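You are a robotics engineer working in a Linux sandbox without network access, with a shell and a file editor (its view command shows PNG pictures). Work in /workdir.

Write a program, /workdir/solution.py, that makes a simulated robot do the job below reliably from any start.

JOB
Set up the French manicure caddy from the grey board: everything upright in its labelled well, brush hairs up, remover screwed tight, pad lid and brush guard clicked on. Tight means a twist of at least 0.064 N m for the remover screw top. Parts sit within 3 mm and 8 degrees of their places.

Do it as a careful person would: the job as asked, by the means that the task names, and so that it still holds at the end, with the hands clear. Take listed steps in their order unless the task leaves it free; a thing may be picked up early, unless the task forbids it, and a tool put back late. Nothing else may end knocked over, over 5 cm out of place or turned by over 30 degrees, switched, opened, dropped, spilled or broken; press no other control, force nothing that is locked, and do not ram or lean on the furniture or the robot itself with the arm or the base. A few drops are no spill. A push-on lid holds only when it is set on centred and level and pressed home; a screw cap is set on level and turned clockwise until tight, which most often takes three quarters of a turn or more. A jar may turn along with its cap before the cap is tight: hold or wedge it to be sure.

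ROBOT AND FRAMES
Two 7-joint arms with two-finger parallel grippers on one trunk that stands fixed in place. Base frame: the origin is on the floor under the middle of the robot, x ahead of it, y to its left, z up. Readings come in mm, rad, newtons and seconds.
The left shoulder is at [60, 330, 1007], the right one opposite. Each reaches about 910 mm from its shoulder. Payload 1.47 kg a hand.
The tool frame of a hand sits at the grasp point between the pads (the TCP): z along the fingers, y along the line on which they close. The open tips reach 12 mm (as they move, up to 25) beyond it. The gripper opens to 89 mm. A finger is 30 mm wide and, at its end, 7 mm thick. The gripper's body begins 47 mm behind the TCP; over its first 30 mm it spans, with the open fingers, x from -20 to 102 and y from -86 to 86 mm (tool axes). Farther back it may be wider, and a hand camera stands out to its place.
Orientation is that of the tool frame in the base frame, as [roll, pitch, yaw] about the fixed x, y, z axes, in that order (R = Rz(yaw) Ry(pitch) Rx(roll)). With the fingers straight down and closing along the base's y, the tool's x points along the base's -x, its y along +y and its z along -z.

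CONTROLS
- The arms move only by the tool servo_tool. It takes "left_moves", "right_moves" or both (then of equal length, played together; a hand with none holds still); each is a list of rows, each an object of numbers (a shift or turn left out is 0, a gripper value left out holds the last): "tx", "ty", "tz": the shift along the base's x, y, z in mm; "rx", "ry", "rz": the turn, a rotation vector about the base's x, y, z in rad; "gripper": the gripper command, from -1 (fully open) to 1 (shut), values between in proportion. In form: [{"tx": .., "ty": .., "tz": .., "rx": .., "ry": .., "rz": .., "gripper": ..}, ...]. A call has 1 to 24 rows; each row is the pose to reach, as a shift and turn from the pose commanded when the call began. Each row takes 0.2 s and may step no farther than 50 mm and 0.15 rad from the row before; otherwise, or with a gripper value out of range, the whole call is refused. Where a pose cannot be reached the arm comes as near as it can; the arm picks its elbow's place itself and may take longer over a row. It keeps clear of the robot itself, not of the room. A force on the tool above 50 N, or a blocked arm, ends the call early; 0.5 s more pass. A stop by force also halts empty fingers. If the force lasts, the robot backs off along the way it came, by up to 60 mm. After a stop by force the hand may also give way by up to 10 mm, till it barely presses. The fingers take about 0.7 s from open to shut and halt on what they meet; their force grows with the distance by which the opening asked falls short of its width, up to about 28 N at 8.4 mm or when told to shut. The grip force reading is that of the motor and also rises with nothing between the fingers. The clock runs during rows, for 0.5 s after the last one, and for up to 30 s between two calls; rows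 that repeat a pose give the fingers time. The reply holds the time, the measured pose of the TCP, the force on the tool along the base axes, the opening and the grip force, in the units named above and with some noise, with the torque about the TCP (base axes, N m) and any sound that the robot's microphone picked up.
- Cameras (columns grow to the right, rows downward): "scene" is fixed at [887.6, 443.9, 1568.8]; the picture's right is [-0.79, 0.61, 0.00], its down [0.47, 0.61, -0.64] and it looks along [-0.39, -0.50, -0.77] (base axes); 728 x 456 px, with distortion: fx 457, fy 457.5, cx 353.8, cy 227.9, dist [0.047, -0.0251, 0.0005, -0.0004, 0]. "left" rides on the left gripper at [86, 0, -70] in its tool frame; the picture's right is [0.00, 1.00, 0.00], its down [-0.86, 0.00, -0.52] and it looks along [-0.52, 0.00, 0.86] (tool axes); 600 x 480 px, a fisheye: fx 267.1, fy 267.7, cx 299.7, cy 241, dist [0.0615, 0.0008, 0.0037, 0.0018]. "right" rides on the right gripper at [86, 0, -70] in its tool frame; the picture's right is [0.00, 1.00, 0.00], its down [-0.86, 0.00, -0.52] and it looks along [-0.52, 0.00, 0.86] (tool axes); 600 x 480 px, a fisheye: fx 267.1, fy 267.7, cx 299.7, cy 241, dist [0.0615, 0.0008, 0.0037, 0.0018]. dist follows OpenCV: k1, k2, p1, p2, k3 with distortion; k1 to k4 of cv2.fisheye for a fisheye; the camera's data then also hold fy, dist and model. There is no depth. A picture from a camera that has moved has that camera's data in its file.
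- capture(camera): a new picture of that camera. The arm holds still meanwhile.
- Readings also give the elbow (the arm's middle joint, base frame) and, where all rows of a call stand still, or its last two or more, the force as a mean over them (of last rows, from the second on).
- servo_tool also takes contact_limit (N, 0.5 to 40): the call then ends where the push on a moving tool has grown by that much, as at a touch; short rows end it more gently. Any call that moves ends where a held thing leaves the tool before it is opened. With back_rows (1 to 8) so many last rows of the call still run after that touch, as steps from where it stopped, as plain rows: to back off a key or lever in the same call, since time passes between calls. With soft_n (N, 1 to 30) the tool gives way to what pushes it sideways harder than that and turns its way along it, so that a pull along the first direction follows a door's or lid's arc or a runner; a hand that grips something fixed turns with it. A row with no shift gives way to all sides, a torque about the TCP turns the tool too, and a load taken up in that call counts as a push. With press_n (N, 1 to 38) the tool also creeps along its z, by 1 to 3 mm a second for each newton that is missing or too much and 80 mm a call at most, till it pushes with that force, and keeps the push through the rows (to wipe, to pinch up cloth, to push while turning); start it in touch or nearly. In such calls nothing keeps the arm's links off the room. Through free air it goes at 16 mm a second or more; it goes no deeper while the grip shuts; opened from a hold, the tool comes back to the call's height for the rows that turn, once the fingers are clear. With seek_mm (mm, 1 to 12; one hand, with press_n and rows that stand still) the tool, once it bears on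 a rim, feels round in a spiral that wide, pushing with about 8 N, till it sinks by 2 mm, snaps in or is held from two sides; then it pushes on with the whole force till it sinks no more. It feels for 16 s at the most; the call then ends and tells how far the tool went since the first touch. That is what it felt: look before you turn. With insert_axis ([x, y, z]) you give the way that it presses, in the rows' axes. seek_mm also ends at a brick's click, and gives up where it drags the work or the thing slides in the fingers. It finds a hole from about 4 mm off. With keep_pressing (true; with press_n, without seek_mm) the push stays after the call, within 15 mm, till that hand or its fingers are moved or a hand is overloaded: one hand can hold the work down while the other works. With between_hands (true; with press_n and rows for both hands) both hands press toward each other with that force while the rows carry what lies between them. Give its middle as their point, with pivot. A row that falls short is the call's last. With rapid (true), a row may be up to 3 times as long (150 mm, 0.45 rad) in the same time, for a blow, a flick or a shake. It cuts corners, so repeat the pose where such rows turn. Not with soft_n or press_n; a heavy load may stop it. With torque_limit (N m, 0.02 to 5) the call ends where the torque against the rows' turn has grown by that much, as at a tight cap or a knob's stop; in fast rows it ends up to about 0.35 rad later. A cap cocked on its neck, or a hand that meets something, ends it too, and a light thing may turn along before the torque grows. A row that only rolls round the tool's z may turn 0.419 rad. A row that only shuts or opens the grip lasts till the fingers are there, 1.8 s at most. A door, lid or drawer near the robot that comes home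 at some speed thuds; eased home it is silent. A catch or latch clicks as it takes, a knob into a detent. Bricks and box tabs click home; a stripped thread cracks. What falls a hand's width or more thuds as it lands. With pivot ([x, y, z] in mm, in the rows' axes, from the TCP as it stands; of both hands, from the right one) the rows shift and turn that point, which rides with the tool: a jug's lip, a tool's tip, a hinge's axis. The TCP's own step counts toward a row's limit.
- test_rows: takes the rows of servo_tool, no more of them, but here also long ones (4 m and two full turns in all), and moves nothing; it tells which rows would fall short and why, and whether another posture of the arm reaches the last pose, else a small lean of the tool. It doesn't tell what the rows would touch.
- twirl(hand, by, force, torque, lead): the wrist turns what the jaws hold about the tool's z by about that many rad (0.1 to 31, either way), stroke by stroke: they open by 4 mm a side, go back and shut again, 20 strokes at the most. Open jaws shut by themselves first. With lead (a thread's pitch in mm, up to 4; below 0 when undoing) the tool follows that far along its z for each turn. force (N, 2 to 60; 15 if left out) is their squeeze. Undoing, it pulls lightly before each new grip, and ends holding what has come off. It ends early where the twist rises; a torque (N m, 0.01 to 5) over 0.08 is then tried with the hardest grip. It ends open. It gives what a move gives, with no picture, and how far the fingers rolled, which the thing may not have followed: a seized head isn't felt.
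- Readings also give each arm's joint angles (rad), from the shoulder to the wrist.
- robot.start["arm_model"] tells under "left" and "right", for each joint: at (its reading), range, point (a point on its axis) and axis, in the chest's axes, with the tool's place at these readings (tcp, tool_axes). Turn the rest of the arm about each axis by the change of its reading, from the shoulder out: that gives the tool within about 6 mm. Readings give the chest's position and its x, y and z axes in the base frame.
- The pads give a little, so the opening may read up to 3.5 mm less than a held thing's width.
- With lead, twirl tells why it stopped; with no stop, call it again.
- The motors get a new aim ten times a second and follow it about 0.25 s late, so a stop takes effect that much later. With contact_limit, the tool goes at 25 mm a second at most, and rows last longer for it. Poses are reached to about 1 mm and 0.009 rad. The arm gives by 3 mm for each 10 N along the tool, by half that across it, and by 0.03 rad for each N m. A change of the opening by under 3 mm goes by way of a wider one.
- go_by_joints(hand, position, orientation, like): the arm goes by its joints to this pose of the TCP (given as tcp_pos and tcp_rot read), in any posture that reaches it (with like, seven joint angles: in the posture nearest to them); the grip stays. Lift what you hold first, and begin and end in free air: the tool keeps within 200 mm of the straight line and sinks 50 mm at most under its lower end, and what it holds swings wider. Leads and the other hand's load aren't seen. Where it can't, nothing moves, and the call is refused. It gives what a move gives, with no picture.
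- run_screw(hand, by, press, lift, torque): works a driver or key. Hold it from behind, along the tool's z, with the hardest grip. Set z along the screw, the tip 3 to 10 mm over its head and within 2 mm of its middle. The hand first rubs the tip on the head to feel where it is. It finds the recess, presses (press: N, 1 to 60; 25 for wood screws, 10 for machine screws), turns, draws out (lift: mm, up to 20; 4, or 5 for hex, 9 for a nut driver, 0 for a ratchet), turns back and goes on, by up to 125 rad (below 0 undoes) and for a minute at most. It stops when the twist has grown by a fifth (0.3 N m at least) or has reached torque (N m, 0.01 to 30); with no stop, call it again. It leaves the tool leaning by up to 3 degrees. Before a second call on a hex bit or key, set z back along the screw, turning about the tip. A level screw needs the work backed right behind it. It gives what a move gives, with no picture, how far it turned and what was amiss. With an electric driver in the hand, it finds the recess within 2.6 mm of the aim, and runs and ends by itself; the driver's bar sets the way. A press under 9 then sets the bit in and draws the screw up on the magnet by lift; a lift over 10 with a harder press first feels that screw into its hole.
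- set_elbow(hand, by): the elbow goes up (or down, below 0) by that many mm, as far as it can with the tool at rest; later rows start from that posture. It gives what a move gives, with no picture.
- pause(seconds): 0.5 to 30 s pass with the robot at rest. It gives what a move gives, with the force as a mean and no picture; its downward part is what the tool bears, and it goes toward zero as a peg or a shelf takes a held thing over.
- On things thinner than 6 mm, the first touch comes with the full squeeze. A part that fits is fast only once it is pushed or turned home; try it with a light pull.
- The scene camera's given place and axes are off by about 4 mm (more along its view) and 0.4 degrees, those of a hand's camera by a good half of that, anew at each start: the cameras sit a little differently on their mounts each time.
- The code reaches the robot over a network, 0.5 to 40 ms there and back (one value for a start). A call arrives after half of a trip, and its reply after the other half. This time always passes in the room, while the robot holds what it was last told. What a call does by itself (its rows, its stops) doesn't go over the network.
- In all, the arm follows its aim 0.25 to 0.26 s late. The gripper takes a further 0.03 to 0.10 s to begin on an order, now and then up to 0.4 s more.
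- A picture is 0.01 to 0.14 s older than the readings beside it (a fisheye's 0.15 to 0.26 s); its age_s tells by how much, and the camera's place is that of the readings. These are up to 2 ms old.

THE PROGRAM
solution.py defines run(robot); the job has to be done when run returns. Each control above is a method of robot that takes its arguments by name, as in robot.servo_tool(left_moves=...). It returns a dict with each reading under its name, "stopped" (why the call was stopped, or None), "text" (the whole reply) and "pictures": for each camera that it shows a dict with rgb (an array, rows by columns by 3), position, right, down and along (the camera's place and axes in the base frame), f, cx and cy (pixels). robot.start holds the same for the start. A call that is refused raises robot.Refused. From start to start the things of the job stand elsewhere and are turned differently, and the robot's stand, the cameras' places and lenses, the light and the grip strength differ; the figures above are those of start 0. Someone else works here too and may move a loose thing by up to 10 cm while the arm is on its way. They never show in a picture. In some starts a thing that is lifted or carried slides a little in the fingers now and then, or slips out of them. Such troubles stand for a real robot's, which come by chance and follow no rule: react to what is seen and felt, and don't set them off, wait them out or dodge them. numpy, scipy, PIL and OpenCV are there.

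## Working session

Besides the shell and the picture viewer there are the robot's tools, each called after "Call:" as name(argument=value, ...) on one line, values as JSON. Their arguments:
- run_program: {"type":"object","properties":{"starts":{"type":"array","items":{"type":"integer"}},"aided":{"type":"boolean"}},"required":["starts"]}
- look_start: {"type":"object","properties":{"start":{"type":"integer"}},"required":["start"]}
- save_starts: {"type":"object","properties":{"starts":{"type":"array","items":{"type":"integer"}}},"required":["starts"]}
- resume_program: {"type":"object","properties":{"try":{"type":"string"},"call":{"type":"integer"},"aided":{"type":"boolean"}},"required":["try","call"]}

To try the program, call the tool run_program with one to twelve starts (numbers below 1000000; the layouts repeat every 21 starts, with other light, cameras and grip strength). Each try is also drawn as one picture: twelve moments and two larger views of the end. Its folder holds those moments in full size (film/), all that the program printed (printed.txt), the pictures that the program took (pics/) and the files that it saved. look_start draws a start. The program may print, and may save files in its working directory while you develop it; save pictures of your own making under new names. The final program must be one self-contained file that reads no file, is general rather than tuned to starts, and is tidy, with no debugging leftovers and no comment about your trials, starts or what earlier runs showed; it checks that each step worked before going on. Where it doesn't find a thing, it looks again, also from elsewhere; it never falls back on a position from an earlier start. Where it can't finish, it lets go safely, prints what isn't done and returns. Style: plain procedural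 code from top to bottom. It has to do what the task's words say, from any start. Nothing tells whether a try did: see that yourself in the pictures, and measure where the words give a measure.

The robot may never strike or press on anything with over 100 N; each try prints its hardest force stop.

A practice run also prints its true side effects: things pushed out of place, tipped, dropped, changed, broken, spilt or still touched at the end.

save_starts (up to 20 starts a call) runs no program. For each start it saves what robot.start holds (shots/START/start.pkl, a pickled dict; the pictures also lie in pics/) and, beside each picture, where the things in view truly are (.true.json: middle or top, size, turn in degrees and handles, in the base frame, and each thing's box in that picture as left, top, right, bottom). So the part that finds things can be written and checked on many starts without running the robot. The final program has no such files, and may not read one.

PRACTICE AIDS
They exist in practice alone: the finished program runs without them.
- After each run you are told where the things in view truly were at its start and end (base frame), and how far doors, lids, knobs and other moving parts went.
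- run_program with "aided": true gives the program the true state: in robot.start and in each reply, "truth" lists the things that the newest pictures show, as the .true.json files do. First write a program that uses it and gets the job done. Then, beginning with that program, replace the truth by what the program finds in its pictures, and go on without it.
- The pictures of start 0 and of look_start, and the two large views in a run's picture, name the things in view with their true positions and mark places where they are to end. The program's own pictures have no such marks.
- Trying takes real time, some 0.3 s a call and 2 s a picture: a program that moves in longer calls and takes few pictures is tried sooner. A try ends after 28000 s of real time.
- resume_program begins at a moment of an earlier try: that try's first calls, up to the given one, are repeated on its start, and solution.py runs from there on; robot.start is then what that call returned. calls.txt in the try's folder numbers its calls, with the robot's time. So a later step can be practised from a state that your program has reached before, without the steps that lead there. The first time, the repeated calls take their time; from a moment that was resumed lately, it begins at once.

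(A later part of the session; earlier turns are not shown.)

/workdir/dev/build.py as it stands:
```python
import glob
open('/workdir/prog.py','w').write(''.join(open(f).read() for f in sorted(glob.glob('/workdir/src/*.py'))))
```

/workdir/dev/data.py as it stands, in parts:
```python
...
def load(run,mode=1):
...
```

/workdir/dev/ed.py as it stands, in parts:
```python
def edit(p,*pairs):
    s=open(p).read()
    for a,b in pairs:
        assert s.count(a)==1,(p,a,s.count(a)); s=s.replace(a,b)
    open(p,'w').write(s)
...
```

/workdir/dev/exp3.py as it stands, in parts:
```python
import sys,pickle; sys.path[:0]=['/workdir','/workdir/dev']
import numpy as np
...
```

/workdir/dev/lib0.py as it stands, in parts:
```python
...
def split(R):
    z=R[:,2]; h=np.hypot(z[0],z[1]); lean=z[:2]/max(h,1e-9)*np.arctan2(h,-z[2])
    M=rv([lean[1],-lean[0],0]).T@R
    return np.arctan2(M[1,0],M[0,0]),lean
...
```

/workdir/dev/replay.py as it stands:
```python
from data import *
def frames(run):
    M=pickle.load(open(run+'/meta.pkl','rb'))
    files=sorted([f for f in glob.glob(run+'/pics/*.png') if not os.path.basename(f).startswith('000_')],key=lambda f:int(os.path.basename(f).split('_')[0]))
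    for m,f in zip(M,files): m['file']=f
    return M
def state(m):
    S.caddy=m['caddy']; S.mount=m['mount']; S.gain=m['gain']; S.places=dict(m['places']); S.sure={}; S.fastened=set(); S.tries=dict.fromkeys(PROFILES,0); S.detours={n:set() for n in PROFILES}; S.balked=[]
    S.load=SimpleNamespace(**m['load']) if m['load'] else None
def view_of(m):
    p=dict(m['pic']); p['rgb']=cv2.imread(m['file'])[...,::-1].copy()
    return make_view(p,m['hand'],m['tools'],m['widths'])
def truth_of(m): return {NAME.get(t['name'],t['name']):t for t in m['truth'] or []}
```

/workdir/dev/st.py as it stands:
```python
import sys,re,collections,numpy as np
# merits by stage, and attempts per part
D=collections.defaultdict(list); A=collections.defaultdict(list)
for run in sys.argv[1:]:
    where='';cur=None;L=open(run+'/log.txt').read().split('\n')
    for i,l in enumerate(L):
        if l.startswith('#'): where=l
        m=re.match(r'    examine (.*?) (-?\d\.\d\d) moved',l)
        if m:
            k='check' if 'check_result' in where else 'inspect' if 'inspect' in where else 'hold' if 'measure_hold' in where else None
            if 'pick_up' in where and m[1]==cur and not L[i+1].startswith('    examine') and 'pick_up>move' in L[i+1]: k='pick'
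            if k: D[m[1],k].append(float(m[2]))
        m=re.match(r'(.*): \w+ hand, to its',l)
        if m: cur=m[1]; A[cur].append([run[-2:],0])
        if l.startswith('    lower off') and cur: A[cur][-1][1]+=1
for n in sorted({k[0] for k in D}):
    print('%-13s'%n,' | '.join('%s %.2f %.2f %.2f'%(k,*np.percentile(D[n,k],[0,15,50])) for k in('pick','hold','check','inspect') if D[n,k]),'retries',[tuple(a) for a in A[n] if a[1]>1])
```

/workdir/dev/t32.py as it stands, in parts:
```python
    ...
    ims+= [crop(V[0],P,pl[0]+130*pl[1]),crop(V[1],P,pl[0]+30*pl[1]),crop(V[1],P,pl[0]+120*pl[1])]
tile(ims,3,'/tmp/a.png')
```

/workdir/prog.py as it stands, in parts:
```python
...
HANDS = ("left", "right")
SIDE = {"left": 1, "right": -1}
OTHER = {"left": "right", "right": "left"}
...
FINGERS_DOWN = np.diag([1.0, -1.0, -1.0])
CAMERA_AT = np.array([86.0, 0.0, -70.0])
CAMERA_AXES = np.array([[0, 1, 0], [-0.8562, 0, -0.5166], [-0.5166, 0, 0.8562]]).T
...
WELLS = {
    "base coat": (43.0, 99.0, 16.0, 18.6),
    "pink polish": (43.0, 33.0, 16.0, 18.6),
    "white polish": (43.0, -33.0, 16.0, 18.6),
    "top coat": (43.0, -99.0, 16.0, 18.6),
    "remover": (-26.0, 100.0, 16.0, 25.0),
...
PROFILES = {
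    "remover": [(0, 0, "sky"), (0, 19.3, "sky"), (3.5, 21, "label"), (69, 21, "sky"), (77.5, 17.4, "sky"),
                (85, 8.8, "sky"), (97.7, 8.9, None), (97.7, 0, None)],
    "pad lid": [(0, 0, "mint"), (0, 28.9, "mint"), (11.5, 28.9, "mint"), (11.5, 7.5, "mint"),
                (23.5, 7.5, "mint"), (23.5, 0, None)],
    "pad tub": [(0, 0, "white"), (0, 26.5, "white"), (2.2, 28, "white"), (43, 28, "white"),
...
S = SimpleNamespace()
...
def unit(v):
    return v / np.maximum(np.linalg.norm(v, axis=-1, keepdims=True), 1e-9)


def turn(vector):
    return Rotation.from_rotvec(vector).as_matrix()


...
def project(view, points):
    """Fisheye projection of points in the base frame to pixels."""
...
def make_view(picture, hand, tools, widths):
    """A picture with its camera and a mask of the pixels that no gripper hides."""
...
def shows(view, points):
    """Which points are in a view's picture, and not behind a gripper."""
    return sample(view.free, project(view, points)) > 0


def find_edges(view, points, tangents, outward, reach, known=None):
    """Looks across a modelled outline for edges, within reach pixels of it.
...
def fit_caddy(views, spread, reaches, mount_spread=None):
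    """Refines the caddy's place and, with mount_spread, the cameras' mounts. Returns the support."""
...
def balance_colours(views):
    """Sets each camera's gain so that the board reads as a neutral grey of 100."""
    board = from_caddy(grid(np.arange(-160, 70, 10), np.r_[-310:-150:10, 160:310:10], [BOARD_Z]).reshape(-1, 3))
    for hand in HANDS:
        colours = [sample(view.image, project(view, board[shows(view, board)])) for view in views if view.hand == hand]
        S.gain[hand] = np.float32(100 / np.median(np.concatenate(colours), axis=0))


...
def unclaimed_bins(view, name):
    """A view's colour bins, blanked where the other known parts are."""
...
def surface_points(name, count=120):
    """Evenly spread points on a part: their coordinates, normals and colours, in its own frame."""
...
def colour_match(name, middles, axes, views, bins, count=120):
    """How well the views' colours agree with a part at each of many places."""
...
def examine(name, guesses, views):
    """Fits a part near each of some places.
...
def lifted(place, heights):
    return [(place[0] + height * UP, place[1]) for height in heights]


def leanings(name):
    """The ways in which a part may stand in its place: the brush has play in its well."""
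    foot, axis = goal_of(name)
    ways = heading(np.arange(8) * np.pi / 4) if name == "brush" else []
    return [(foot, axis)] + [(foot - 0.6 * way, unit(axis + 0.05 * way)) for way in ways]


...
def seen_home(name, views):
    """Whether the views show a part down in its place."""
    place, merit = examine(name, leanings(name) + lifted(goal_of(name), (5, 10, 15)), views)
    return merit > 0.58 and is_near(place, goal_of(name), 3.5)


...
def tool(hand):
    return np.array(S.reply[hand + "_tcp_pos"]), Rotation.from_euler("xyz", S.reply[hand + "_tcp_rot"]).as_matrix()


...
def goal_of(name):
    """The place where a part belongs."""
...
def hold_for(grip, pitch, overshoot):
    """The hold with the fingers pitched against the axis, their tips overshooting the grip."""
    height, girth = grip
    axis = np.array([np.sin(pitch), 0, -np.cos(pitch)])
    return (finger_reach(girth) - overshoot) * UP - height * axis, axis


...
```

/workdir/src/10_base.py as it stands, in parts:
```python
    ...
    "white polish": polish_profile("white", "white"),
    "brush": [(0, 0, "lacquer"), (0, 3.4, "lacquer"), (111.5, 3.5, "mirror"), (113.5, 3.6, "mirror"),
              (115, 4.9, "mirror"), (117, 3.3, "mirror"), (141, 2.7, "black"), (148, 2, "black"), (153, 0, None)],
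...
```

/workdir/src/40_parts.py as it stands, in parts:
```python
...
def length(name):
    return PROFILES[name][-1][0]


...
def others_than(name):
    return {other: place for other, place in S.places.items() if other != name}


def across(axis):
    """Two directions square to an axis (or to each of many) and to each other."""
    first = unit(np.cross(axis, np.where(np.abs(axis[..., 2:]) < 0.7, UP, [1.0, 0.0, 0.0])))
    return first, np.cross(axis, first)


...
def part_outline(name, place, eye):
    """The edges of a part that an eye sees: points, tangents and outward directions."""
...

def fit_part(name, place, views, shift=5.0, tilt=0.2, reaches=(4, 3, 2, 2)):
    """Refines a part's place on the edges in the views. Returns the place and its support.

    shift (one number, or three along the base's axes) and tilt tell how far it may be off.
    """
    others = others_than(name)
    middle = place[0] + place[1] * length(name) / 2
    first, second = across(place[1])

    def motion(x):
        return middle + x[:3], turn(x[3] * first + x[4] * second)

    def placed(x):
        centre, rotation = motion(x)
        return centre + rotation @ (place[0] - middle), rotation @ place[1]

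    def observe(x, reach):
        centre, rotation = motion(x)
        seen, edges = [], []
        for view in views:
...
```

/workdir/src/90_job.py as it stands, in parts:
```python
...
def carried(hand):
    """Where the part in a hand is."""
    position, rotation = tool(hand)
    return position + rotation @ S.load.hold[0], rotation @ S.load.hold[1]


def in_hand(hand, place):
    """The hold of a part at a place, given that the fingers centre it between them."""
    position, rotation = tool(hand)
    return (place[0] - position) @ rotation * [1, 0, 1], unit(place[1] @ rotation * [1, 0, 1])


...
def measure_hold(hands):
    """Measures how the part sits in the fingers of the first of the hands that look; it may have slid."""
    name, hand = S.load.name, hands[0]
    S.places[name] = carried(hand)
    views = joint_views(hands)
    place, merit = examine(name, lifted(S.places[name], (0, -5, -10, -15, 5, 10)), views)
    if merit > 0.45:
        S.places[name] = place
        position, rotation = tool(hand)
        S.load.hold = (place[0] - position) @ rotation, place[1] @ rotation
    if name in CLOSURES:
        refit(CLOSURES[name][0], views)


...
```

```bash
cd /workdir && cp -r src dev/src_v4 && cat dev/ed.py && python3 - <<'E'
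import sys; sys.path.insert(0,'/workdir/dev'); from ed import *
edit('src/40_parts.py','''def fit_part(name, place, views, shift=5.0, tilt=0.2, reaches=(4, 3, 2, 2)):
    """Refines a part's place on the edges in the views. Returns the place and its support.

    shift (one number, or three along the base's axes) and tilt tell how far it may be off.
    """
    others = others_than(name)
    middle = place[0] + place[1] * length(name) / 2
    first, second = across(place[1])

    def motion(x):
        return middle + x[:3], turn(x[3] * first + x[4] * second)
''','''def fit_part(name, place, views, shift=5.0, tilt=0.2, reaches=(4, 3, 2, 2), pinch=(0, 0, 0)):
    """Refines a part's place on the edges in the views. Returns the place and its support.

    shift (one number, or three along the base's axes) and tilt tell how far it may be off.
    Along pinch, the direction in which fingers hold it, it has only a tenth of that play.
    """
    others = others_than(name)
    middle = place[0] + place[1] * length(name) / 2
    play = np.eye(3) - 0.9 * np.outer(pinch, pinch)
    sways = np.cross(place[1], np.array(across(place[1])) @ play)

    def motion(x):
        return middle + x[:3] @ play, turn(x[3:] @ sways)
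''')
E
cat > dev/t34.py <<'E'
from replay import *
import collections
D=collections.defaultdict(list); out=[]
for run in sorted(glob.glob('/workdir/runs/01[568]_*')):
    if not os.path.exists(run+'/meta.pkl'): continue
    M=frames(run)
    for k,m in enumerate(M):
        if 'measure_hold' in m['where'] and m['hand']==m['load']['hand'] and 'measure_hold' in M[k+1]['where'] and M[k+1]['n']==m['n']+1:
            name=m['load']['name']; T={}
            for mm in M[k:k+2]: T.update(truth_of(mm))
            if name not in T: continue
            state(m); V=[view_of(M[k]),view_of(M[k+1])]
            fit_caddy(V, np.array([1, 1, 0.5, 0.003]), (3, 2)); caddy=S.caddy
            for view in V:
                fit_caddy([view], np.array([0.5, 0.5, 0.3, 0.0001]), (2,))
                view.eye, S.caddy = view.eye - (S.caddy - caddy)[:3], caddy
            p,R=m['tools'][m['hand']]; nominal=(p+R@S.load.hold[0],R@S.load.hold[1]); S.places[name]=nominal
            pl,merit=examine(name,lifted(nominal,(0,-5,-10,-15,5,10)),V)
            if merit<0.45: continue
            h=((pl[0]-p)@R*[1,0,1],unit(pl[1]@R*[1,0,1]))
            p2,s2=fit_part(name,(p+R@h[0],R@h[1]),V,reaches=(3,2,2),pinch=R[:,1])
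            c=np.array(T[name]['centre'])
            e=[(q[0]+q[1]*length(name)/2-c)[:2] for q in (pl,p2)]
            D[name].append(np.r_[e[0],e[1],(p2[0]-pl[0])[:2]])
            if name=='brush':
                print(run[-11:],m['n'],m['hand'][0],'old',(pl[0]-p)@R,'new',(p2[0]-p)@R,'err',*e,'tilt %.1f %.1f true %d'%(np.degrees(np.arccos(pl[1][2])),np.degrees(np.arccos(p2[1][2])),T[name]['tilt']),'%.2f'%s2)
                pts,tan,outw=part_outline(name,p2,V[1].eye); keep=shows(V[1],pts); pts,tan,outw=pts[keep],tan[keep],outw[keep]
                found,normal,con=find_edges(V[1],pts,tan,outw,2)
                px=np.linalg.norm(project(V[1],pts+outw)-project(V[1],pts),axis=1)
                out+=[((q-p2[0])@p2[1],r) for q,r,c in zip(pts,((found-project(V[1],pts))*normal).sum(1)/px,con) if c>0.04]
for n in D:
    d=np.array(D[n]); print(n,len(d),'rms old %.2f new %.2f foot change rms %.2f max %.2f'%(np.sqrt((d[:,:2]**2).mean()),np.sqrt((d[:,2:4]**2).mean()),np.sqrt((d[:,4:]**2).mean()),abs(d[:,4:]).max()))
out=np.array(out)
for a in (-1,0.5,4,8,15,25,35,45,55,65):
    s=out[(out[:,0]>=a)&(out[:,0]<a+4)]; print(a,len(s),np.round(np.mean(s[:,1]),2) if len(s) else '')
E
OMP_NUM_THREADS=1 python3 dev/t34.py
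```

```text
def edit(p,*pairs):
    s=open(p).read()
    for a,b in pairs:
        assert s.count(a)==1,(p,a,s.count(a)); s=s.replace(a,b)
    open(p,'w').write(s)
def between(p,a,b):
    s=open(p).read(); i=s.index(a); return s[i:s.index(b,i)] if b else s[i:]Traceback (most recent call last):
  File "<stdin>", line 2, in <module>
  File "/workdir/dev/ed.py", line 3, in edit
    for a,b in pairs:
        ^^^
ValueError: too many values to unpack (expected 2)
Traceback (most recent call last):
  File "/workdir/dev/t34.py", line 21, in <module>
    p2,s2=fit_part(name,(p+R@h[0],R@h[1]),V,reaches=(3,2,2),pinch=R[:,1])
          ~~~~~~~~^^^^^^^^^^^^^^^^^^^^^^^^^^^^^^^^^^^^^^^^^^^^^^^^^^^^^^^
TypeError: fit_part() got an unexpected keyword argument 'pinch'
```

```bash
cd /workdir && python3 - <<'E'
import sys; sys.path.insert(0,'/workdir/dev'); from ed import *
edit('src/40_parts.py',('''def fit_part(name, place, views, shift=5.0, tilt=0.2, reaches=(4, 3, 2, 2)):
    """Refines a part's place on the edges in the views. Returns the place and its support.

    shift (one number, or three along the base's axes) and tilt tell how far it may be off.
    """
    others = others_than(name)
    middle = place[0] + place[1] * length(name) / 2
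    first, second = across(place[1])

    def motion(x):
        return middle + x[:3], turn(x[3] * first + x[4] * second)
''','''def fit_part(name, place, views, shift=5.0, tilt=0.2, reaches=(4, 3, 2, 2), pinch=(0, 0, 0)):
    """Refines a part's place on the edges in the views. Returns the place and its support.

    shift (one number, or three along the base's axes) and tilt tell how far it may be off.
    Along pinch, the direction in which fingers hold it, it has only a tenth of that play.
    """
    others = others_than(name)
    middle = place[0] + place[1] * length(name) / 2
    free = np.eye(3) - 0.9 * np.outer(pinch, pinch)
    sways = np.cross(place[1], np.array(across(place[1])) @ free)

    def motion(x):
        return middle + x[:3] @ free, turn(x[3:] @ sways)
'''))
E
OMP_NUM_THREADS=1 python3 dev/t34.py
```

```text
015_start52 317 l old [-66.68  -0.96  55.6 ] new [-66.83   0.18  55.33] err [ 0.15 -0.06] [-0.23 -0.47] tilt 0.7 0.7 true 1 0.70
015_start53 327 r old [-65.54  -0.55  55.31] new [-65.62  -0.03  55.43] err [-0.32 -0.07] [-0.2  -0.27] tilt 1.0 1.0 true 1 0.69
015_start54 329 l old [-74.82  -0.93  24.46] new [-74.4   -0.24  24.61] err [0.23 0.53] [0.12 0.37] tilt 1.2 0.9 true 1 0.64
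015_start54 336 l old [-75.4   -1.1   24.29] new [-75.36  -0.46  24.42] err [-0.35  0.5 ] [-0.28  0.25] tilt 0.3 0.6 true 1 0.68
015_start55 321 l old [-65.77  -0.09  56.24] new [-65.78  -0.15  56.28] err [-0.07  0.03] [-0.03  0.14] tilt 0.6 0.6 true 1 0.71
015_start56 319 r old [-65.51   0.52  56.12] new [-65.34  -0.03  56.48] err [ 0.03 -0.27] [0.12 0.04] tilt 0.6 0.5 true 0 0.74
015_start57 327 r old [-65.17   0.11  56.61] new [-65.07  -0.09  56.52] err [-0.12  0.07] [-0.21  0.14] tilt 0.2 0.2 true 0 0.72
015_start58 328 l old [-65.84  -0.91  55.66] new [-66.07  -0.08  55.37] err [-0.11 -0.17] [-0.39 -0.4 ] tilt 0.5 0.4 true 0 0.74
015_start59 532 l old [-65.92  -1.34  56.23] new [-66.3   -0.16  55.88] err [0.2  0.02] [-0.25 -0.29] tilt 0.5 0.0 true 0 0.75
015_start59 539 l old [-71.3   -1.66  57.71] new [-71.86   0.    57.34] err [0.68 0.66] [0.32 0.48] tilt 1.0 1.3 true 2 0.67
016_start60 401 l old [-65.92  -1.2   55.96] new [-65.57  -0.15  56.29] err [0.47 0.34] [0.4  0.14] tilt 0.9 0.5 true 0 0.67
016_start61 336 l old [-64.91  -0.16  55.7 ] new [-64.9   -0.07  55.7 ] err [-0.16  0.27] [-0.17  0.24] tilt 0.7 0.7 true 1 0.64
016_start62 333 l old [-65.76  -0.8   58.67] new [-65.62  -0.11  58.39] err [-0.46  0.25] [-0.54 -0.02] tilt 0.7 0.6 true 0 0.77
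016_start64 323 l old [-66.09  -1.5   56.91] new [-66.4   -0.13  56.38] err [ 0.6  -0.05] [ 0.17 -0.38] tilt 0.9 0.4 true 0 0.67
016_start69 346 l old [-74.12  -1.21  30.26] new [-74.03  -0.21  30.66] err [-0.28  0.83] [-0.17  0.44] tilt 1.2 0.8 true 1 0.67
016_start70 338 l old [-66.03  -0.86  56.65] new [-66.1   -0.13  56.09] err [-0.19 -0.02] [-0.67 -0.55] tilt 0.7 0.7 true 1 0.60
016_start70 345 l old [-66.63  -1.38  55.75] new [-66.9   -0.25  54.75] err [0.05 0.22] [-0.27 -0.35] tilt 0.7 1.4 true 2 0.64
016_start71 339 l old [-64.88  -0.12  56.44] new [-64.92  -0.12  56.46] err [ 0.05 -0.45] [ 0.08 -0.44] tilt 0.9 0.9 true 1 0.75
016_start72 357 l old [-65.3   -1.17  56.85] new [-65.48  -0.23  56.5 ] err [0.64 0.24] [0.44 0.07] tilt 0.9 0.5 true 0 0.72
018_start74 366 r old [-65.52   0.01  57.68] new [-65.53   0.06  57.66] err [-0.95  0.38] [-0.95  0.34] tilt 0.3 0.3 true 0 0.74
018_start75 332 l old [-74.13  -1.41  26.82] new [-73.48  -0.15  26.57] err [0.51 0.27] [0.22 0.15] tilt 1.1 0.5 true 1 0.57
018_start75 339 l old [-73.71  -1.84  26.73] new [-73.37  -0.32  26.47] err [ 0.19 -0.08] [-0.24 -0.44] tilt 0.6 0.5 true 1 0.63
018_start76 340 l old [-64.74  -1.61  56.68] new [-64.7   -0.09  55.34] err [ 0.63 -0.16] [-0.09 -0.41] tilt 0.6 0.5 true 1 0.76
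018_start76 347 l old [-62.77  -2.45  54.31] new [-64.14  -0.09  52.7 ] err [-0.06  0.3 ] [-0.81 -0.27] tilt 0.7 2.0 true 2 0.76
018_start76 356 l old [-63.78  -3.3   53.73] new [-65.52   0.05  51.34] err [-0.29  0.99] [-0.84  0.4 ] tilt 1.8 4.1 true 3 0.60
018_start76 412 l old [-64.49  -0.32  54.44] new [-64.38   0.02  54.1 ] err [-0.54 -0.32] [-0.67 -0.31] tilt 0.7 0.7 true 1 0.77
018_start77 329 l old [-65.01  -1.36  57.  ] new [-64.76   0.12  56.47] err [0.69 0.41] [0.09 0.23] tilt 1.1 0.3 true 1 0.62
018_start78 328 l old [-64.13  -0.84  55.49] new [-64.06  -0.02  54.68] err [1.5  0.07] [ 1.09 -0.14] tilt 0.9 1.1 true 1 0.74
018_start79 343 l old [-65.42  -0.46  57.1 ] new [-65.52  -0.12  57.  ] err [ 0.55 -0.39] [ 0.45 -0.5 ] tilt 0.8 0.8 true 1 0.71
018_start80 357 l old [-65.91   0.26  56.2 ] new [-65.84  -0.1   56.4 ] err [-0.5  -0.27] [-0.32 -0.19] tilt 0.6 0.5 true 1 0.58
018_start81 331 r old [-65.92   0.03  54.28] new [-65.87   0.17  54.21] err [ 0.21 -0.29] [ 0.1  -0.46] tilt 0.6 0.5 true 0 0.78
base coat 24 rms old 0.34 new 0.35 foot change rms 0.34 max 0.96
pink polish 24 rms old 0.36 new 0.36 foot change rms 0.36 max 0.91
white polish 24 rms old 0.33 new 0.35 foot change rms 0.56 max 1.28
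top coat 24 rms old 0.45 new 0.39 foot change rms 0.44 max 1.22
remover 23 rms old 0.36 new 0.31 foot change rms 0.22 max 0.76
dip cup 24 rms old 0.34 new 0.34 foot change rms 0.18 max 0.48
pad tub 24 rms old 0.37 new 0.35 foot change rms 0.23 max 1.16
brush 31 rms old 0.44 new 0.39 foot change rms 0.98 max 3.90
screw top 24 rms old 0.42 new 0.42 foot change rms 0.18 max 0.51
pad lid 24 rms old 0.36 new 0.30 foot change rms 0.20 max 0.78
brush guard 25 rms old 0.44 new 0.33 foot change rms 0.29 max 0.68
-1 209 -0.34
0.5 60 -0.27
4 70 -0.23
8 94 -0.19
15 62 -0.22
25 62 -0.16
35 62 -0.07
45 62 -0.06
55 28 0.01
65 0 
```

```bash
cd /workdir && python3 - <<'E'
import sys; sys.path.insert(0,'/workdir/dev'); from ed import *
edit('src/10_base.py',('(0, 3.4, "lacquer"), (111.5, 3.5, "mirror")','(0, 3.2, "lacquer"), (111.5, 3.55, "mirror")'))
edit('src/90_job.py',('''        S.places[name] = place
        position, rotation = tool(hand)
        S.load.hold = (place[0] - position) @ rotation, place[1] @ rotation
''','''        position, rotation = tool(hand)
        S.load.hold = in_hand(hand, place)
        foot, axis = fit_part(name, carried(hand), views, reaches=(3, 2, 2), pinch=rotation[:, 1])[0]
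        S.places[name], S.load.hold = (foot, axis), ((foot - position) @ rotation, axis @ rotation)
'''))
import cv2,numpy as np
fs=['477_left','478_right','491_left','492_right']
ims=[cv2.imread(f'runs/021_start100/pics/{f}.png') for f in fs]
cv2.imwrite('/tmp/a.png',np.vstack([np.hstack(ims[0:2]),np.hstack(ims[2:4])]))
E
grep -n "lacquer" src/10_base.py; python3 dev/st.py runs/018_* runs/016_* 2>&1 | tail -30
```

```text
102:    "brush": [(0, 0, "lacquer"), (0, 3.2, "lacquer"), (111.5, 3.55, "mirror"), (113.5, 3.6, "mirror"),
128:         "lacquer": ("black", "black", "maroon")}
base coat     pick 0.90 0.95 1.06 | hold 0.70 0.77 0.93 | check 0.85 0.89 1.00 | inspect 0.83 0.87 0.95 retries []
brush         pick 0.81 0.87 0.97 | hold 0.68 0.72 0.79 | check 0.63 0.72 0.81 retries [('75', 2), ('76', 3), ('62', 2), ('70', 2)]
brush guard   pick 0.85 0.89 1.00 | hold 0.72 0.90 0.97 | check 0.85 0.86 0.92 | inspect 0.75 0.84 0.89 retries [('77', 2)]
dip cup       pick 1.04 1.07 1.21 | hold 0.95 0.97 1.04 | check 0.85 0.95 1.10 | inspect 0.80 0.86 1.01 retries []
pad lid       pick 0.71 1.00 1.06 | hold 0.51 0.73 0.80 | check 0.79 0.84 0.88 | inspect 0.70 0.80 0.84 retries []
pad tub       pick 0.82 0.89 0.99 | hold 0.64 0.70 0.78 | check 0.63 0.69 0.74 retries []
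pink polish   pick 0.89 0.96 1.06 | hold 0.65 0.76 0.83 | check 0.85 0.88 0.99 | inspect 0.90 0.92 1.06 retries []
remover       pick 0.85 0.91 1.12 | hold 0.52 0.64 0.73 | check 0.52 0.65 0.91 retries []
screw top     pick 0.89 0.94 1.09 | hold 0.74 0.87 0.95 | check 0.70 0.77 0.86 | inspect 0.67 0.82 0.86 retries []
top coat      pick 0.79 0.92 0.97 | hold 0.71 0.81 0.90 | check 0.70 0.85 0.99 | inspect 0.76 0.82 0.94 retries [('72', 2)]
white polish  pick 0.97 0.99 1.11 | hold 0.60 0.66 0.83 | check 0.89 0.91 1.00 | inspect 0.79 0.89 0.99 retries []
```

View /tmp/a.png

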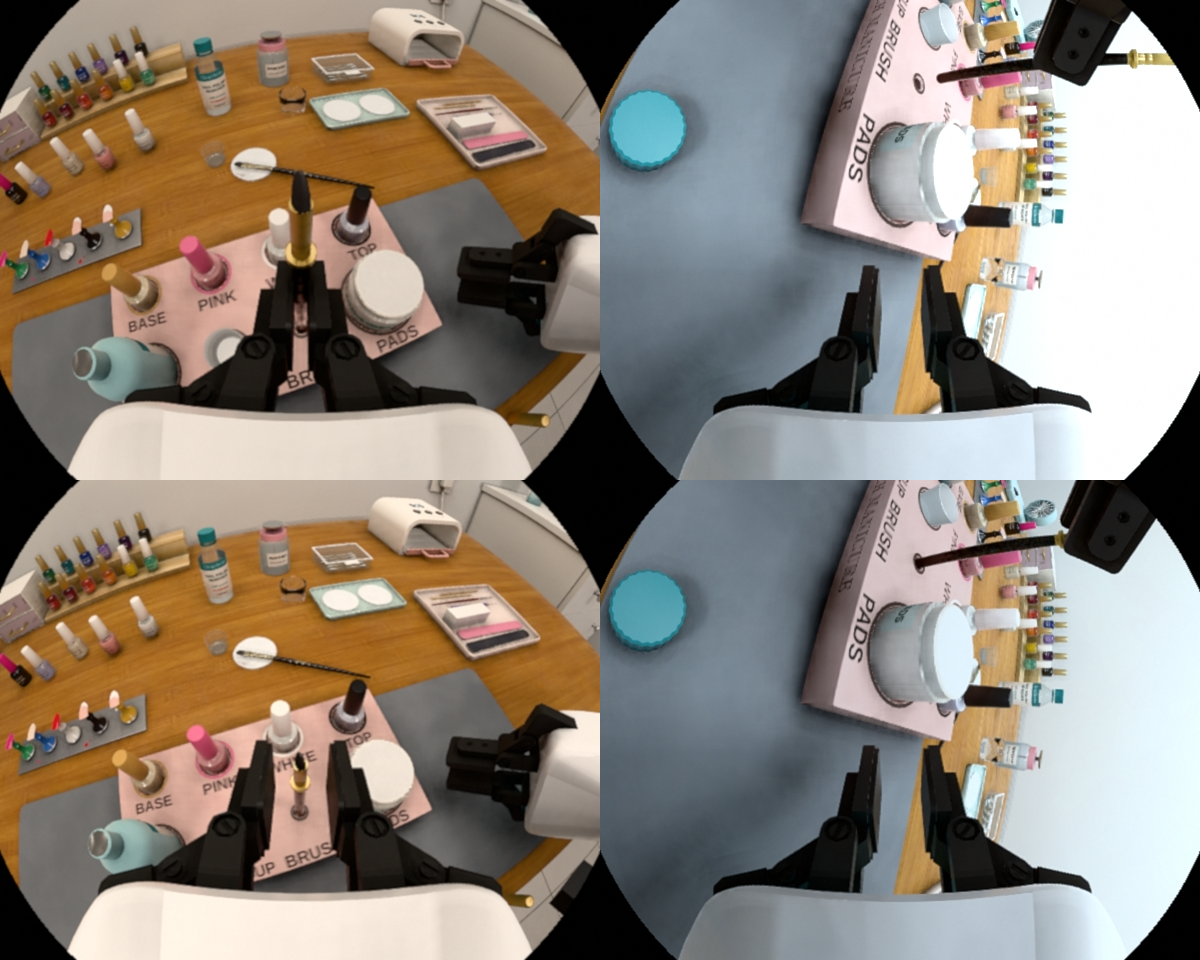

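```bash
cd /workdir && cat dev/t19.py; cat > dev/t35.py <<'E'
from replay import *
import prog
new=list(PROFILES['brush']); old=[new[0],(0,3.4,'lacquer'),(111.5,3.5,'mirror')]+new[3:]
for run in sorted(glob.glob('/workdir/runs/01[68]_*')):
    M=frames(run); last=None
    for k,m in enumerate(M):
        if m['load']: last=m['load']['name']
        if last=='brush' and 'check_result' in m['where'] and 'check_result' in M[k+1]['where']:
            res=[]
            for prof in (old,new):
                PROFILES['brush']=prof; surface_points.cache_clear()
                state(m); V=[view_of(M[k]),view_of(M[k+1])]
                fit_caddy(V, np.array([1, 1, 0.5, 0.003]), (3, 2)); caddy=S.caddy
                for view in V:
                    fit_caddy([view], np.array([0.5, 0.5, 0.3, 0.0001]), (2,))
                    view.eye, S.caddy = view.eye - (S.caddy - caddy)[:3], caddy
                pl,merit=examine('brush',leanings('brush')+lifted(goal_of('brush'),(5,10,15)),V)
                res.append('%.2f %s'%(merit,pl[0]-goal_of('brush')[0]))
            print(run[-11:],*res)
E
OMP_NUM_THREADS=1 python3 dev/t35.py
```

```text
from replay import *
import time
# search on the side views of logged runs: RUN [first last]
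for run in sys.argv[1:]:
    M=frames(run); G=[m for m in M if m['gain']][0]; first=[m for m in M if 'pick_up' in m['where']][0]
    ms=[m for m in M if 'side_views' in m['where'] and m['n']<first['n']]
    ms=[m for m in ms if 'first_survey' in m['where']] if sum('first_survey' in m['where'] for m in ms)>=11 else ms[:13]
    state(G); S.places={}; V=[view_of(m) for m in ms]; T={}
    for m in ms: T.update(truth_of(m))
    t=time.time(); search(list(PROFILES),V,WORK_LOW,WORK_HIGH); o=[]
    for n in PROFILES:
        if n not in S.places: o.append('%s MISSING %.2f'%(n,S.sure[n])); continue
        p=S.places[n]; e=np.linalg.norm(p[0]+p[1]*length(n)/2-T[n]['centre']) if n in T else -1
        o.append(('%.2f'%(S.sure[n]))+(' BAD(%.1f)'%(e) if e>2.2 or e<0 else ''))
    print(run[-2:],len(V),'%.0fs'%(time.time()-t),'; '.join(o),flush=True)
016_start60 0.88 [ 0.02 -0.43 -0.06] 0.84 [-0.16 -0.91 -0.02]
016_start61 0.70 [-0.84 -0.38  0.01] 0.72 [-0.72 -0.63  0.12]
016_start62 0.86 [-0.11 -0.64 -0.45] 0.86 [-0.13 -0.73 -0.44]
016_start64 0.74 [-0.37 -0.08  0.  ] 0.79 [-0.36 -0.26  0.03]
016_start69 0.86 [-0.35 -0.17  0.18] 0.87 [-0.34 -0.32  0.07]
016_start70 0.75 [-0.14 -0.72  0.07] 0.78 [-0.48 -0.86  0.1 ]
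016_start71 0.89 [-0.4   0.05  0.1 ] 0.89 [-0.53 -0.08  0.1 ]
016_start72 0.86 [-0.47 -0.33  0.3 ] 0.86 [-0.47 -0.35  0.32]
018_start74 0.86 [-0.51 -0.45 -0.41] 0.88 [-0.5  -0.38 -0.37]
018_start75 0.72 [ 0.07 -0.36 -0.49] 0.76 [-0.12 -0.45 -0.65]
018_start76 0.97 [-0.43 -0.36 -0.28] 0.92 [-0.72 -0.57  0.01]
018_start77 0.78 [-0.38 -0.47  0.17] 0.84 [-0.4  -0.39  0.08]
018_start78 0.91 [-0.49 -0.09 -0.33] 0.89 [-0.51 -0.14 -0.07]
018_start79 0.87 [-0.43  0.11  0.07] 0.86 [-0.69 -0.07  0.1 ]
018_start80 0.76 [ 0.48  1.02 -0.37] 0.79 [ 0.71  0.72 -0.35]
018_start81 0.88 [-0.05  0.7   0.07] 0.86 [0.04 0.8  0.09]
```

```bash
cd /workdir && cat > dev/offline.py <<'E'
"""Views of an unaided run, rebuilt from its picture files."""
from data import *
def tool_of(f):
    d=json.load(open(f[:-4]+'.json')); R=Rotation.from_matrix(np.array([d['right'],d['down'],d['along']]).T@CAMERA_AXES.T).as_matrix()
    return d,(np.array(d['position'])-R@CAMERA_AT,R)
def pic_view(f,other=None,w=89,wo=20):
    d,t=tool_of(f); hand=f[:-4].split('_')[-1]; d['rgb']=cv2.imread(f)[...,::-1].copy()
    far=(np.array([330,420*SIDE[OTHER[hand]],1030.]),FINGERS_DOWN)
    return make_view(d,hand,{hand:t,OTHER[hand]:tool_of(other)[1] if other else far},{hand:w,OTHER[hand]:wo})
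def setup(run,caddy):
    S.mount={h:np.zeros(6) for h in HANDS}; S.places={}; S.gain={}; S.sure={}; S.fastened=set(); S.tries=dict.fromkeys(PROFILES,0); S.load=None
    F=sorted([f for f in glob.glob(run+'/pics/*.png') if not os.path.basename(f).startswith('000_')],key=lambda f:int(os.path.basename(f).split('_')[0]))
    V=[pic_view(f) for f in F[:24]]; S.caddy=np.r_[caddy,796,0.]
    print(fit_caddy(V, np.array([5, 5, 5, 0.05]), (8, 6, 3, 2, 2), np.array([0.5, 0.5, 0.5, 1, 1, 1])),S.caddy,S.mount)
    balance_colours(V[2:]); return V
def align(V):
    fit_caddy(V, np.array([1, 1, 0.5, 0.003]), (3, 2)); caddy=S.caddy
    for view in V:
        fit_caddy([view], np.array([0.5, 0.5, 0.3, 0.0001]), (2,))
        view.eye, S.caddy = view.eye - (S.caddy - caddy)[:3], caddy
E
cat > dev/t36.py <<'E'
from offline import *
run='/workdir/runs/021_start100'; setup(run,[547,50]); P=run+'/pics/'
S.places={n:goal_of(n) for n in WELLS}
V=[pic_view(P+'491_left.png',P+'492_right.png',25,20),pic_view(P+'492_right.png',P+'491_left.png',20,25)]; align(V); print(S.caddy)
bins=[unclaimed_bins(v,'brush') for v in V]
for g in leanings('brush')+lifted(goal_of('brush'),(5,10,15)):
    pl,s=fit_part('brush',g,V,np.array([4,4,6]),0.12); m=colour_match('brush',(pl[0]+pl[1]*76)[None],pl[1][None],V,bins)[0]
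    print('%.2f %.2f'%(s,m),pl[0]-goal_of('brush')[0],pl[1])
print(seen_home('brush',V))
for a,b in (('397_left','398_right'),('408_left','409_right'),('420_left','421_right'),('477_left','478_right')):
    V=[pic_view(P+a+'.png',P+b+'.png',7,20),pic_view(P+b+'.png',P+a+'.png',20,7)]; align(V)
    p,R=V[0].tool; h=hold_for((75,7),np.radians(60),5); nominal=(p+R@h[0],R@h[1]); S.places['brush']=nominal
    pl,merit=examine('brush',lifted(nominal,(0,-5,-10,-15,5,10)),V)
    h=((pl[0]-p)@R*[1,0,1],unit(pl[1]@R*[1,0,1]))
    p2,s2=fit_part('brush',(p+R@h[0],R@h[1]),V,reaches=(3,2,2),pinch=R[:,1])
    print(a,'%.2f'%merit,(pl[0]-p)@R,(p2[0]-p)@R,'foot from well',p2[0]-goal_of('brush')[0],p2[1])
E
OMP_NUM_THREADS=1 python3 dev/t36.py
```

```text
0.8400634209118593 [547.01  49.89 796.41  -0.  ] {'left': array([-3.33,  0.13, -1.08,  4.7 , -5.18, -0.04]), 'right': array([-0.08, -0.17, -1.87,  0.02, -1.53,  1.59])}
[547.    50.09 796.11   0.  ]
0.73 0.17 [0.13 0.15 0.19] [0. 0. 1.]
0.45 -0.15 [-2.35 -0.17  0.18] [ 0.06 -0.    1.  ]
0.61 0.07 [-0.21 -0.03  0.12] [0.03 0.03 1.  ]
0.40 -0.17 [ 1.37 -1.04  0.16] [-0.02  0.06  1.  ]
0.45 -0.09 [ 1.92 -1.13  0.18] [-0.05  0.04  1.  ]
0.37 -0.06 [ 1.29 -1.32  0.44] [-0.06  0.02  1.  ]
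0.55 0.08 [0.33 0.52 0.76] [-0.03 -0.03  1.  ]
0.34 -0.16 [-0.82  1.52  0.45] [ 0.01 -0.06  1.  ]
0.41 -0.23 [-0.78  3.04 -0.58] [ 0.04 -0.05  1.  ]
0.72 0.16 [0.61 0.54 4.54] [-0. -0.  1.]
0.68 0.14 [-0.16 -0.36  9.43] [0.   0.01 1.  ]
0.69 0.05 [ 0.6   0.72 14.89] [-0.   -0.01  1.  ]
True
397_left 0.88 [-66.05  -1.82  57.46] [-66.43  -0.15  56.76] foot from well [-2.82 -0.45 39.3 ] [ 0.02 -0.01  1.  ]
408_left 0.43 [-66.64  -2.18  56.43] [-66.86   0.12  55.76] foot from well [-2.82 -1.22 40.64] [0.01 0.02 1.  ]
420_left 0.15 [-73.95  -1.59  60.8 ] [-74.3   -0.03  60.16] foot from well [-3.81 -0.84 30.31] [-0.    0.02  1.  ]
477_left 0.81 [-65.78  -0.82  58.12] [-66.01  -0.1   57.85] foot from well [ 0.44  0.47 38.67] [ 0.01 -0.01  1.  ]
```

```bash
cd /workdir && (OMP_NUM_THREADS=1 python3 dev/t19.py runs/016_* > /tmp/r1.txt 2>&1 &) ; OMP_NUM_THREADS=1 python3 dev/t19.py runs/018_* > /tmp/r2.txt 2>&1; sleep 20; cat /tmp/r1.txt /tmp/r2.txt
```

```text
60 10 15s 0.75; 0.78; 0.77; 0.77; 0.70; 0.77; 0.78; 0.74; 0.82; 0.88; 0.77
61 12 15s 0.72; 0.80; 0.76; 0.74; 0.68; 0.72; 0.77; 0.67; 0.77; 0.86; 0.80
62 12 15s 0.80; 0.81; 0.79; 0.76; 0.67; 0.74; 0.71; 0.69; 0.83; 0.89; 0.73
64 10 13s 0.78; 0.82; 0.75; 0.78; 0.67; 0.75; 0.78; 0.62; 0.87; 0.90; 0.68
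69 12 16s 0.79; 0.85; 0.78; 0.69; 0.71; 0.77; 0.81; 0.69; 0.77; 0.88; 0.74
70 12 13s 0.76; 0.84; 0.79; 0.67; 0.65; 0.70; 0.74; 0.71; 0.79; 0.74; 0.71
71 11 15s 0.75; 0.80; 0.75; 0.73; 0.65; 0.72; 0.78; 0.68; 0.84; 0.85; 0.76
72 10 13s 0.74; 0.82; 0.79; 0.78; 0.70; 0.77; 0.75; 0.68; 0.74; 0.82; 0.79
74 12 16s 0.77; 0.82; 0.76; 0.74; 0.64; 0.75; 0.72; 0.69; 0.82; 0.86; 0.84
75 12 14s 0.82; 0.82; 0.79; 0.72; 0.58; 0.71; 0.75; 0.64; 0.79; 0.81; 0.75
76 12 16s 0.77; 0.81; 0.79; 0.72; 0.63; 0.73; 0.72; 0.68; 0.85; 0.81; 0.77
77 12 20s 0.73; 0.77; 0.75; 0.75; 0.41; 0.72; 0.77; 0.65; 0.86; 0.83; 0.76
78 12 13s 0.71; 0.75; 0.75; 0.76; 0.63; 0.76; 0.77; 0.67; 0.73; 0.85; 0.67
79 10 13s 0.71; 0.83; 0.77; 0.74; 0.76; 0.72; 0.81; 0.69; 0.74; 0.79; 0.75
80 12 20s 0.71; 0.74; 0.75; 0.70; 0.46; 0.68; 0.78; 0.60; 0.84; 0.65; 0.75
81 10 14s 0.79; 0.84; 0.57; 0.76; 0.67; 0.73; 0.74; 0.64; 0.89; 0.87; 0.78
```

```bash
cd /workdir && python3 dev/build.py && python3 dev/lint.py prog.py; cp prog.py solution.py && cp -r src dev/src_v5 && diff runs/021_start100/solution.py solution.py
```

```text
S attrs used once: []
no docstring: ['run']
102c102
<     "brush": [(0, 0, "lacquer"), (0, 3.4, "lacquer"), (111.5, 3.5, "mirror"), (113.5, 3.6, "mirror"),
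---
>     "brush": [(0, 0, "lacquer"), (0, 3.2, "lacquer"), (111.5, 3.55, "mirror"), (113.5, 3.6, "mirror"),
500c500
< def fit_part(name, place, views, shift=5.0, tilt=0.2, reaches=(4, 3, 2, 2)):
---
> def fit_part(name, place, views, shift=5.0, tilt=0.2, reaches=(4, 3, 2, 2), pinch=(0, 0, 0)):
503a504
>     Along pinch, the direction in which fingers hold it, it has only a tenth of that play.
507c508,509
<     first, second = across(place[1])
---
>     free = np.eye(3) - 0.9 * np.outer(pinch, pinch)
>     sways = np.cross(place[1], np.array(across(place[1])) @ free)
510c512
<         return middle + x[:3], turn(x[3] * first + x[4] * second)
---
>         return middle + x[:3] @ free, turn(x[3:] @ sways)
1575d1576
<         S.places[name] = place
1577c1578,1580
<         S.load.hold = (place[0] - position) @ rotation, place[1] @ rotation
---
>         S.load.hold = in_hand(hand, place)
>         foot, axis = fit_part(name, carried(hand), views, reaches=(3, 2, 2), pinch=rotation[:, 1])[0]
>         S.places[name], S.load.hold = (foot, axis), ((foot - position) @ rotation, axis @ rotation)
```

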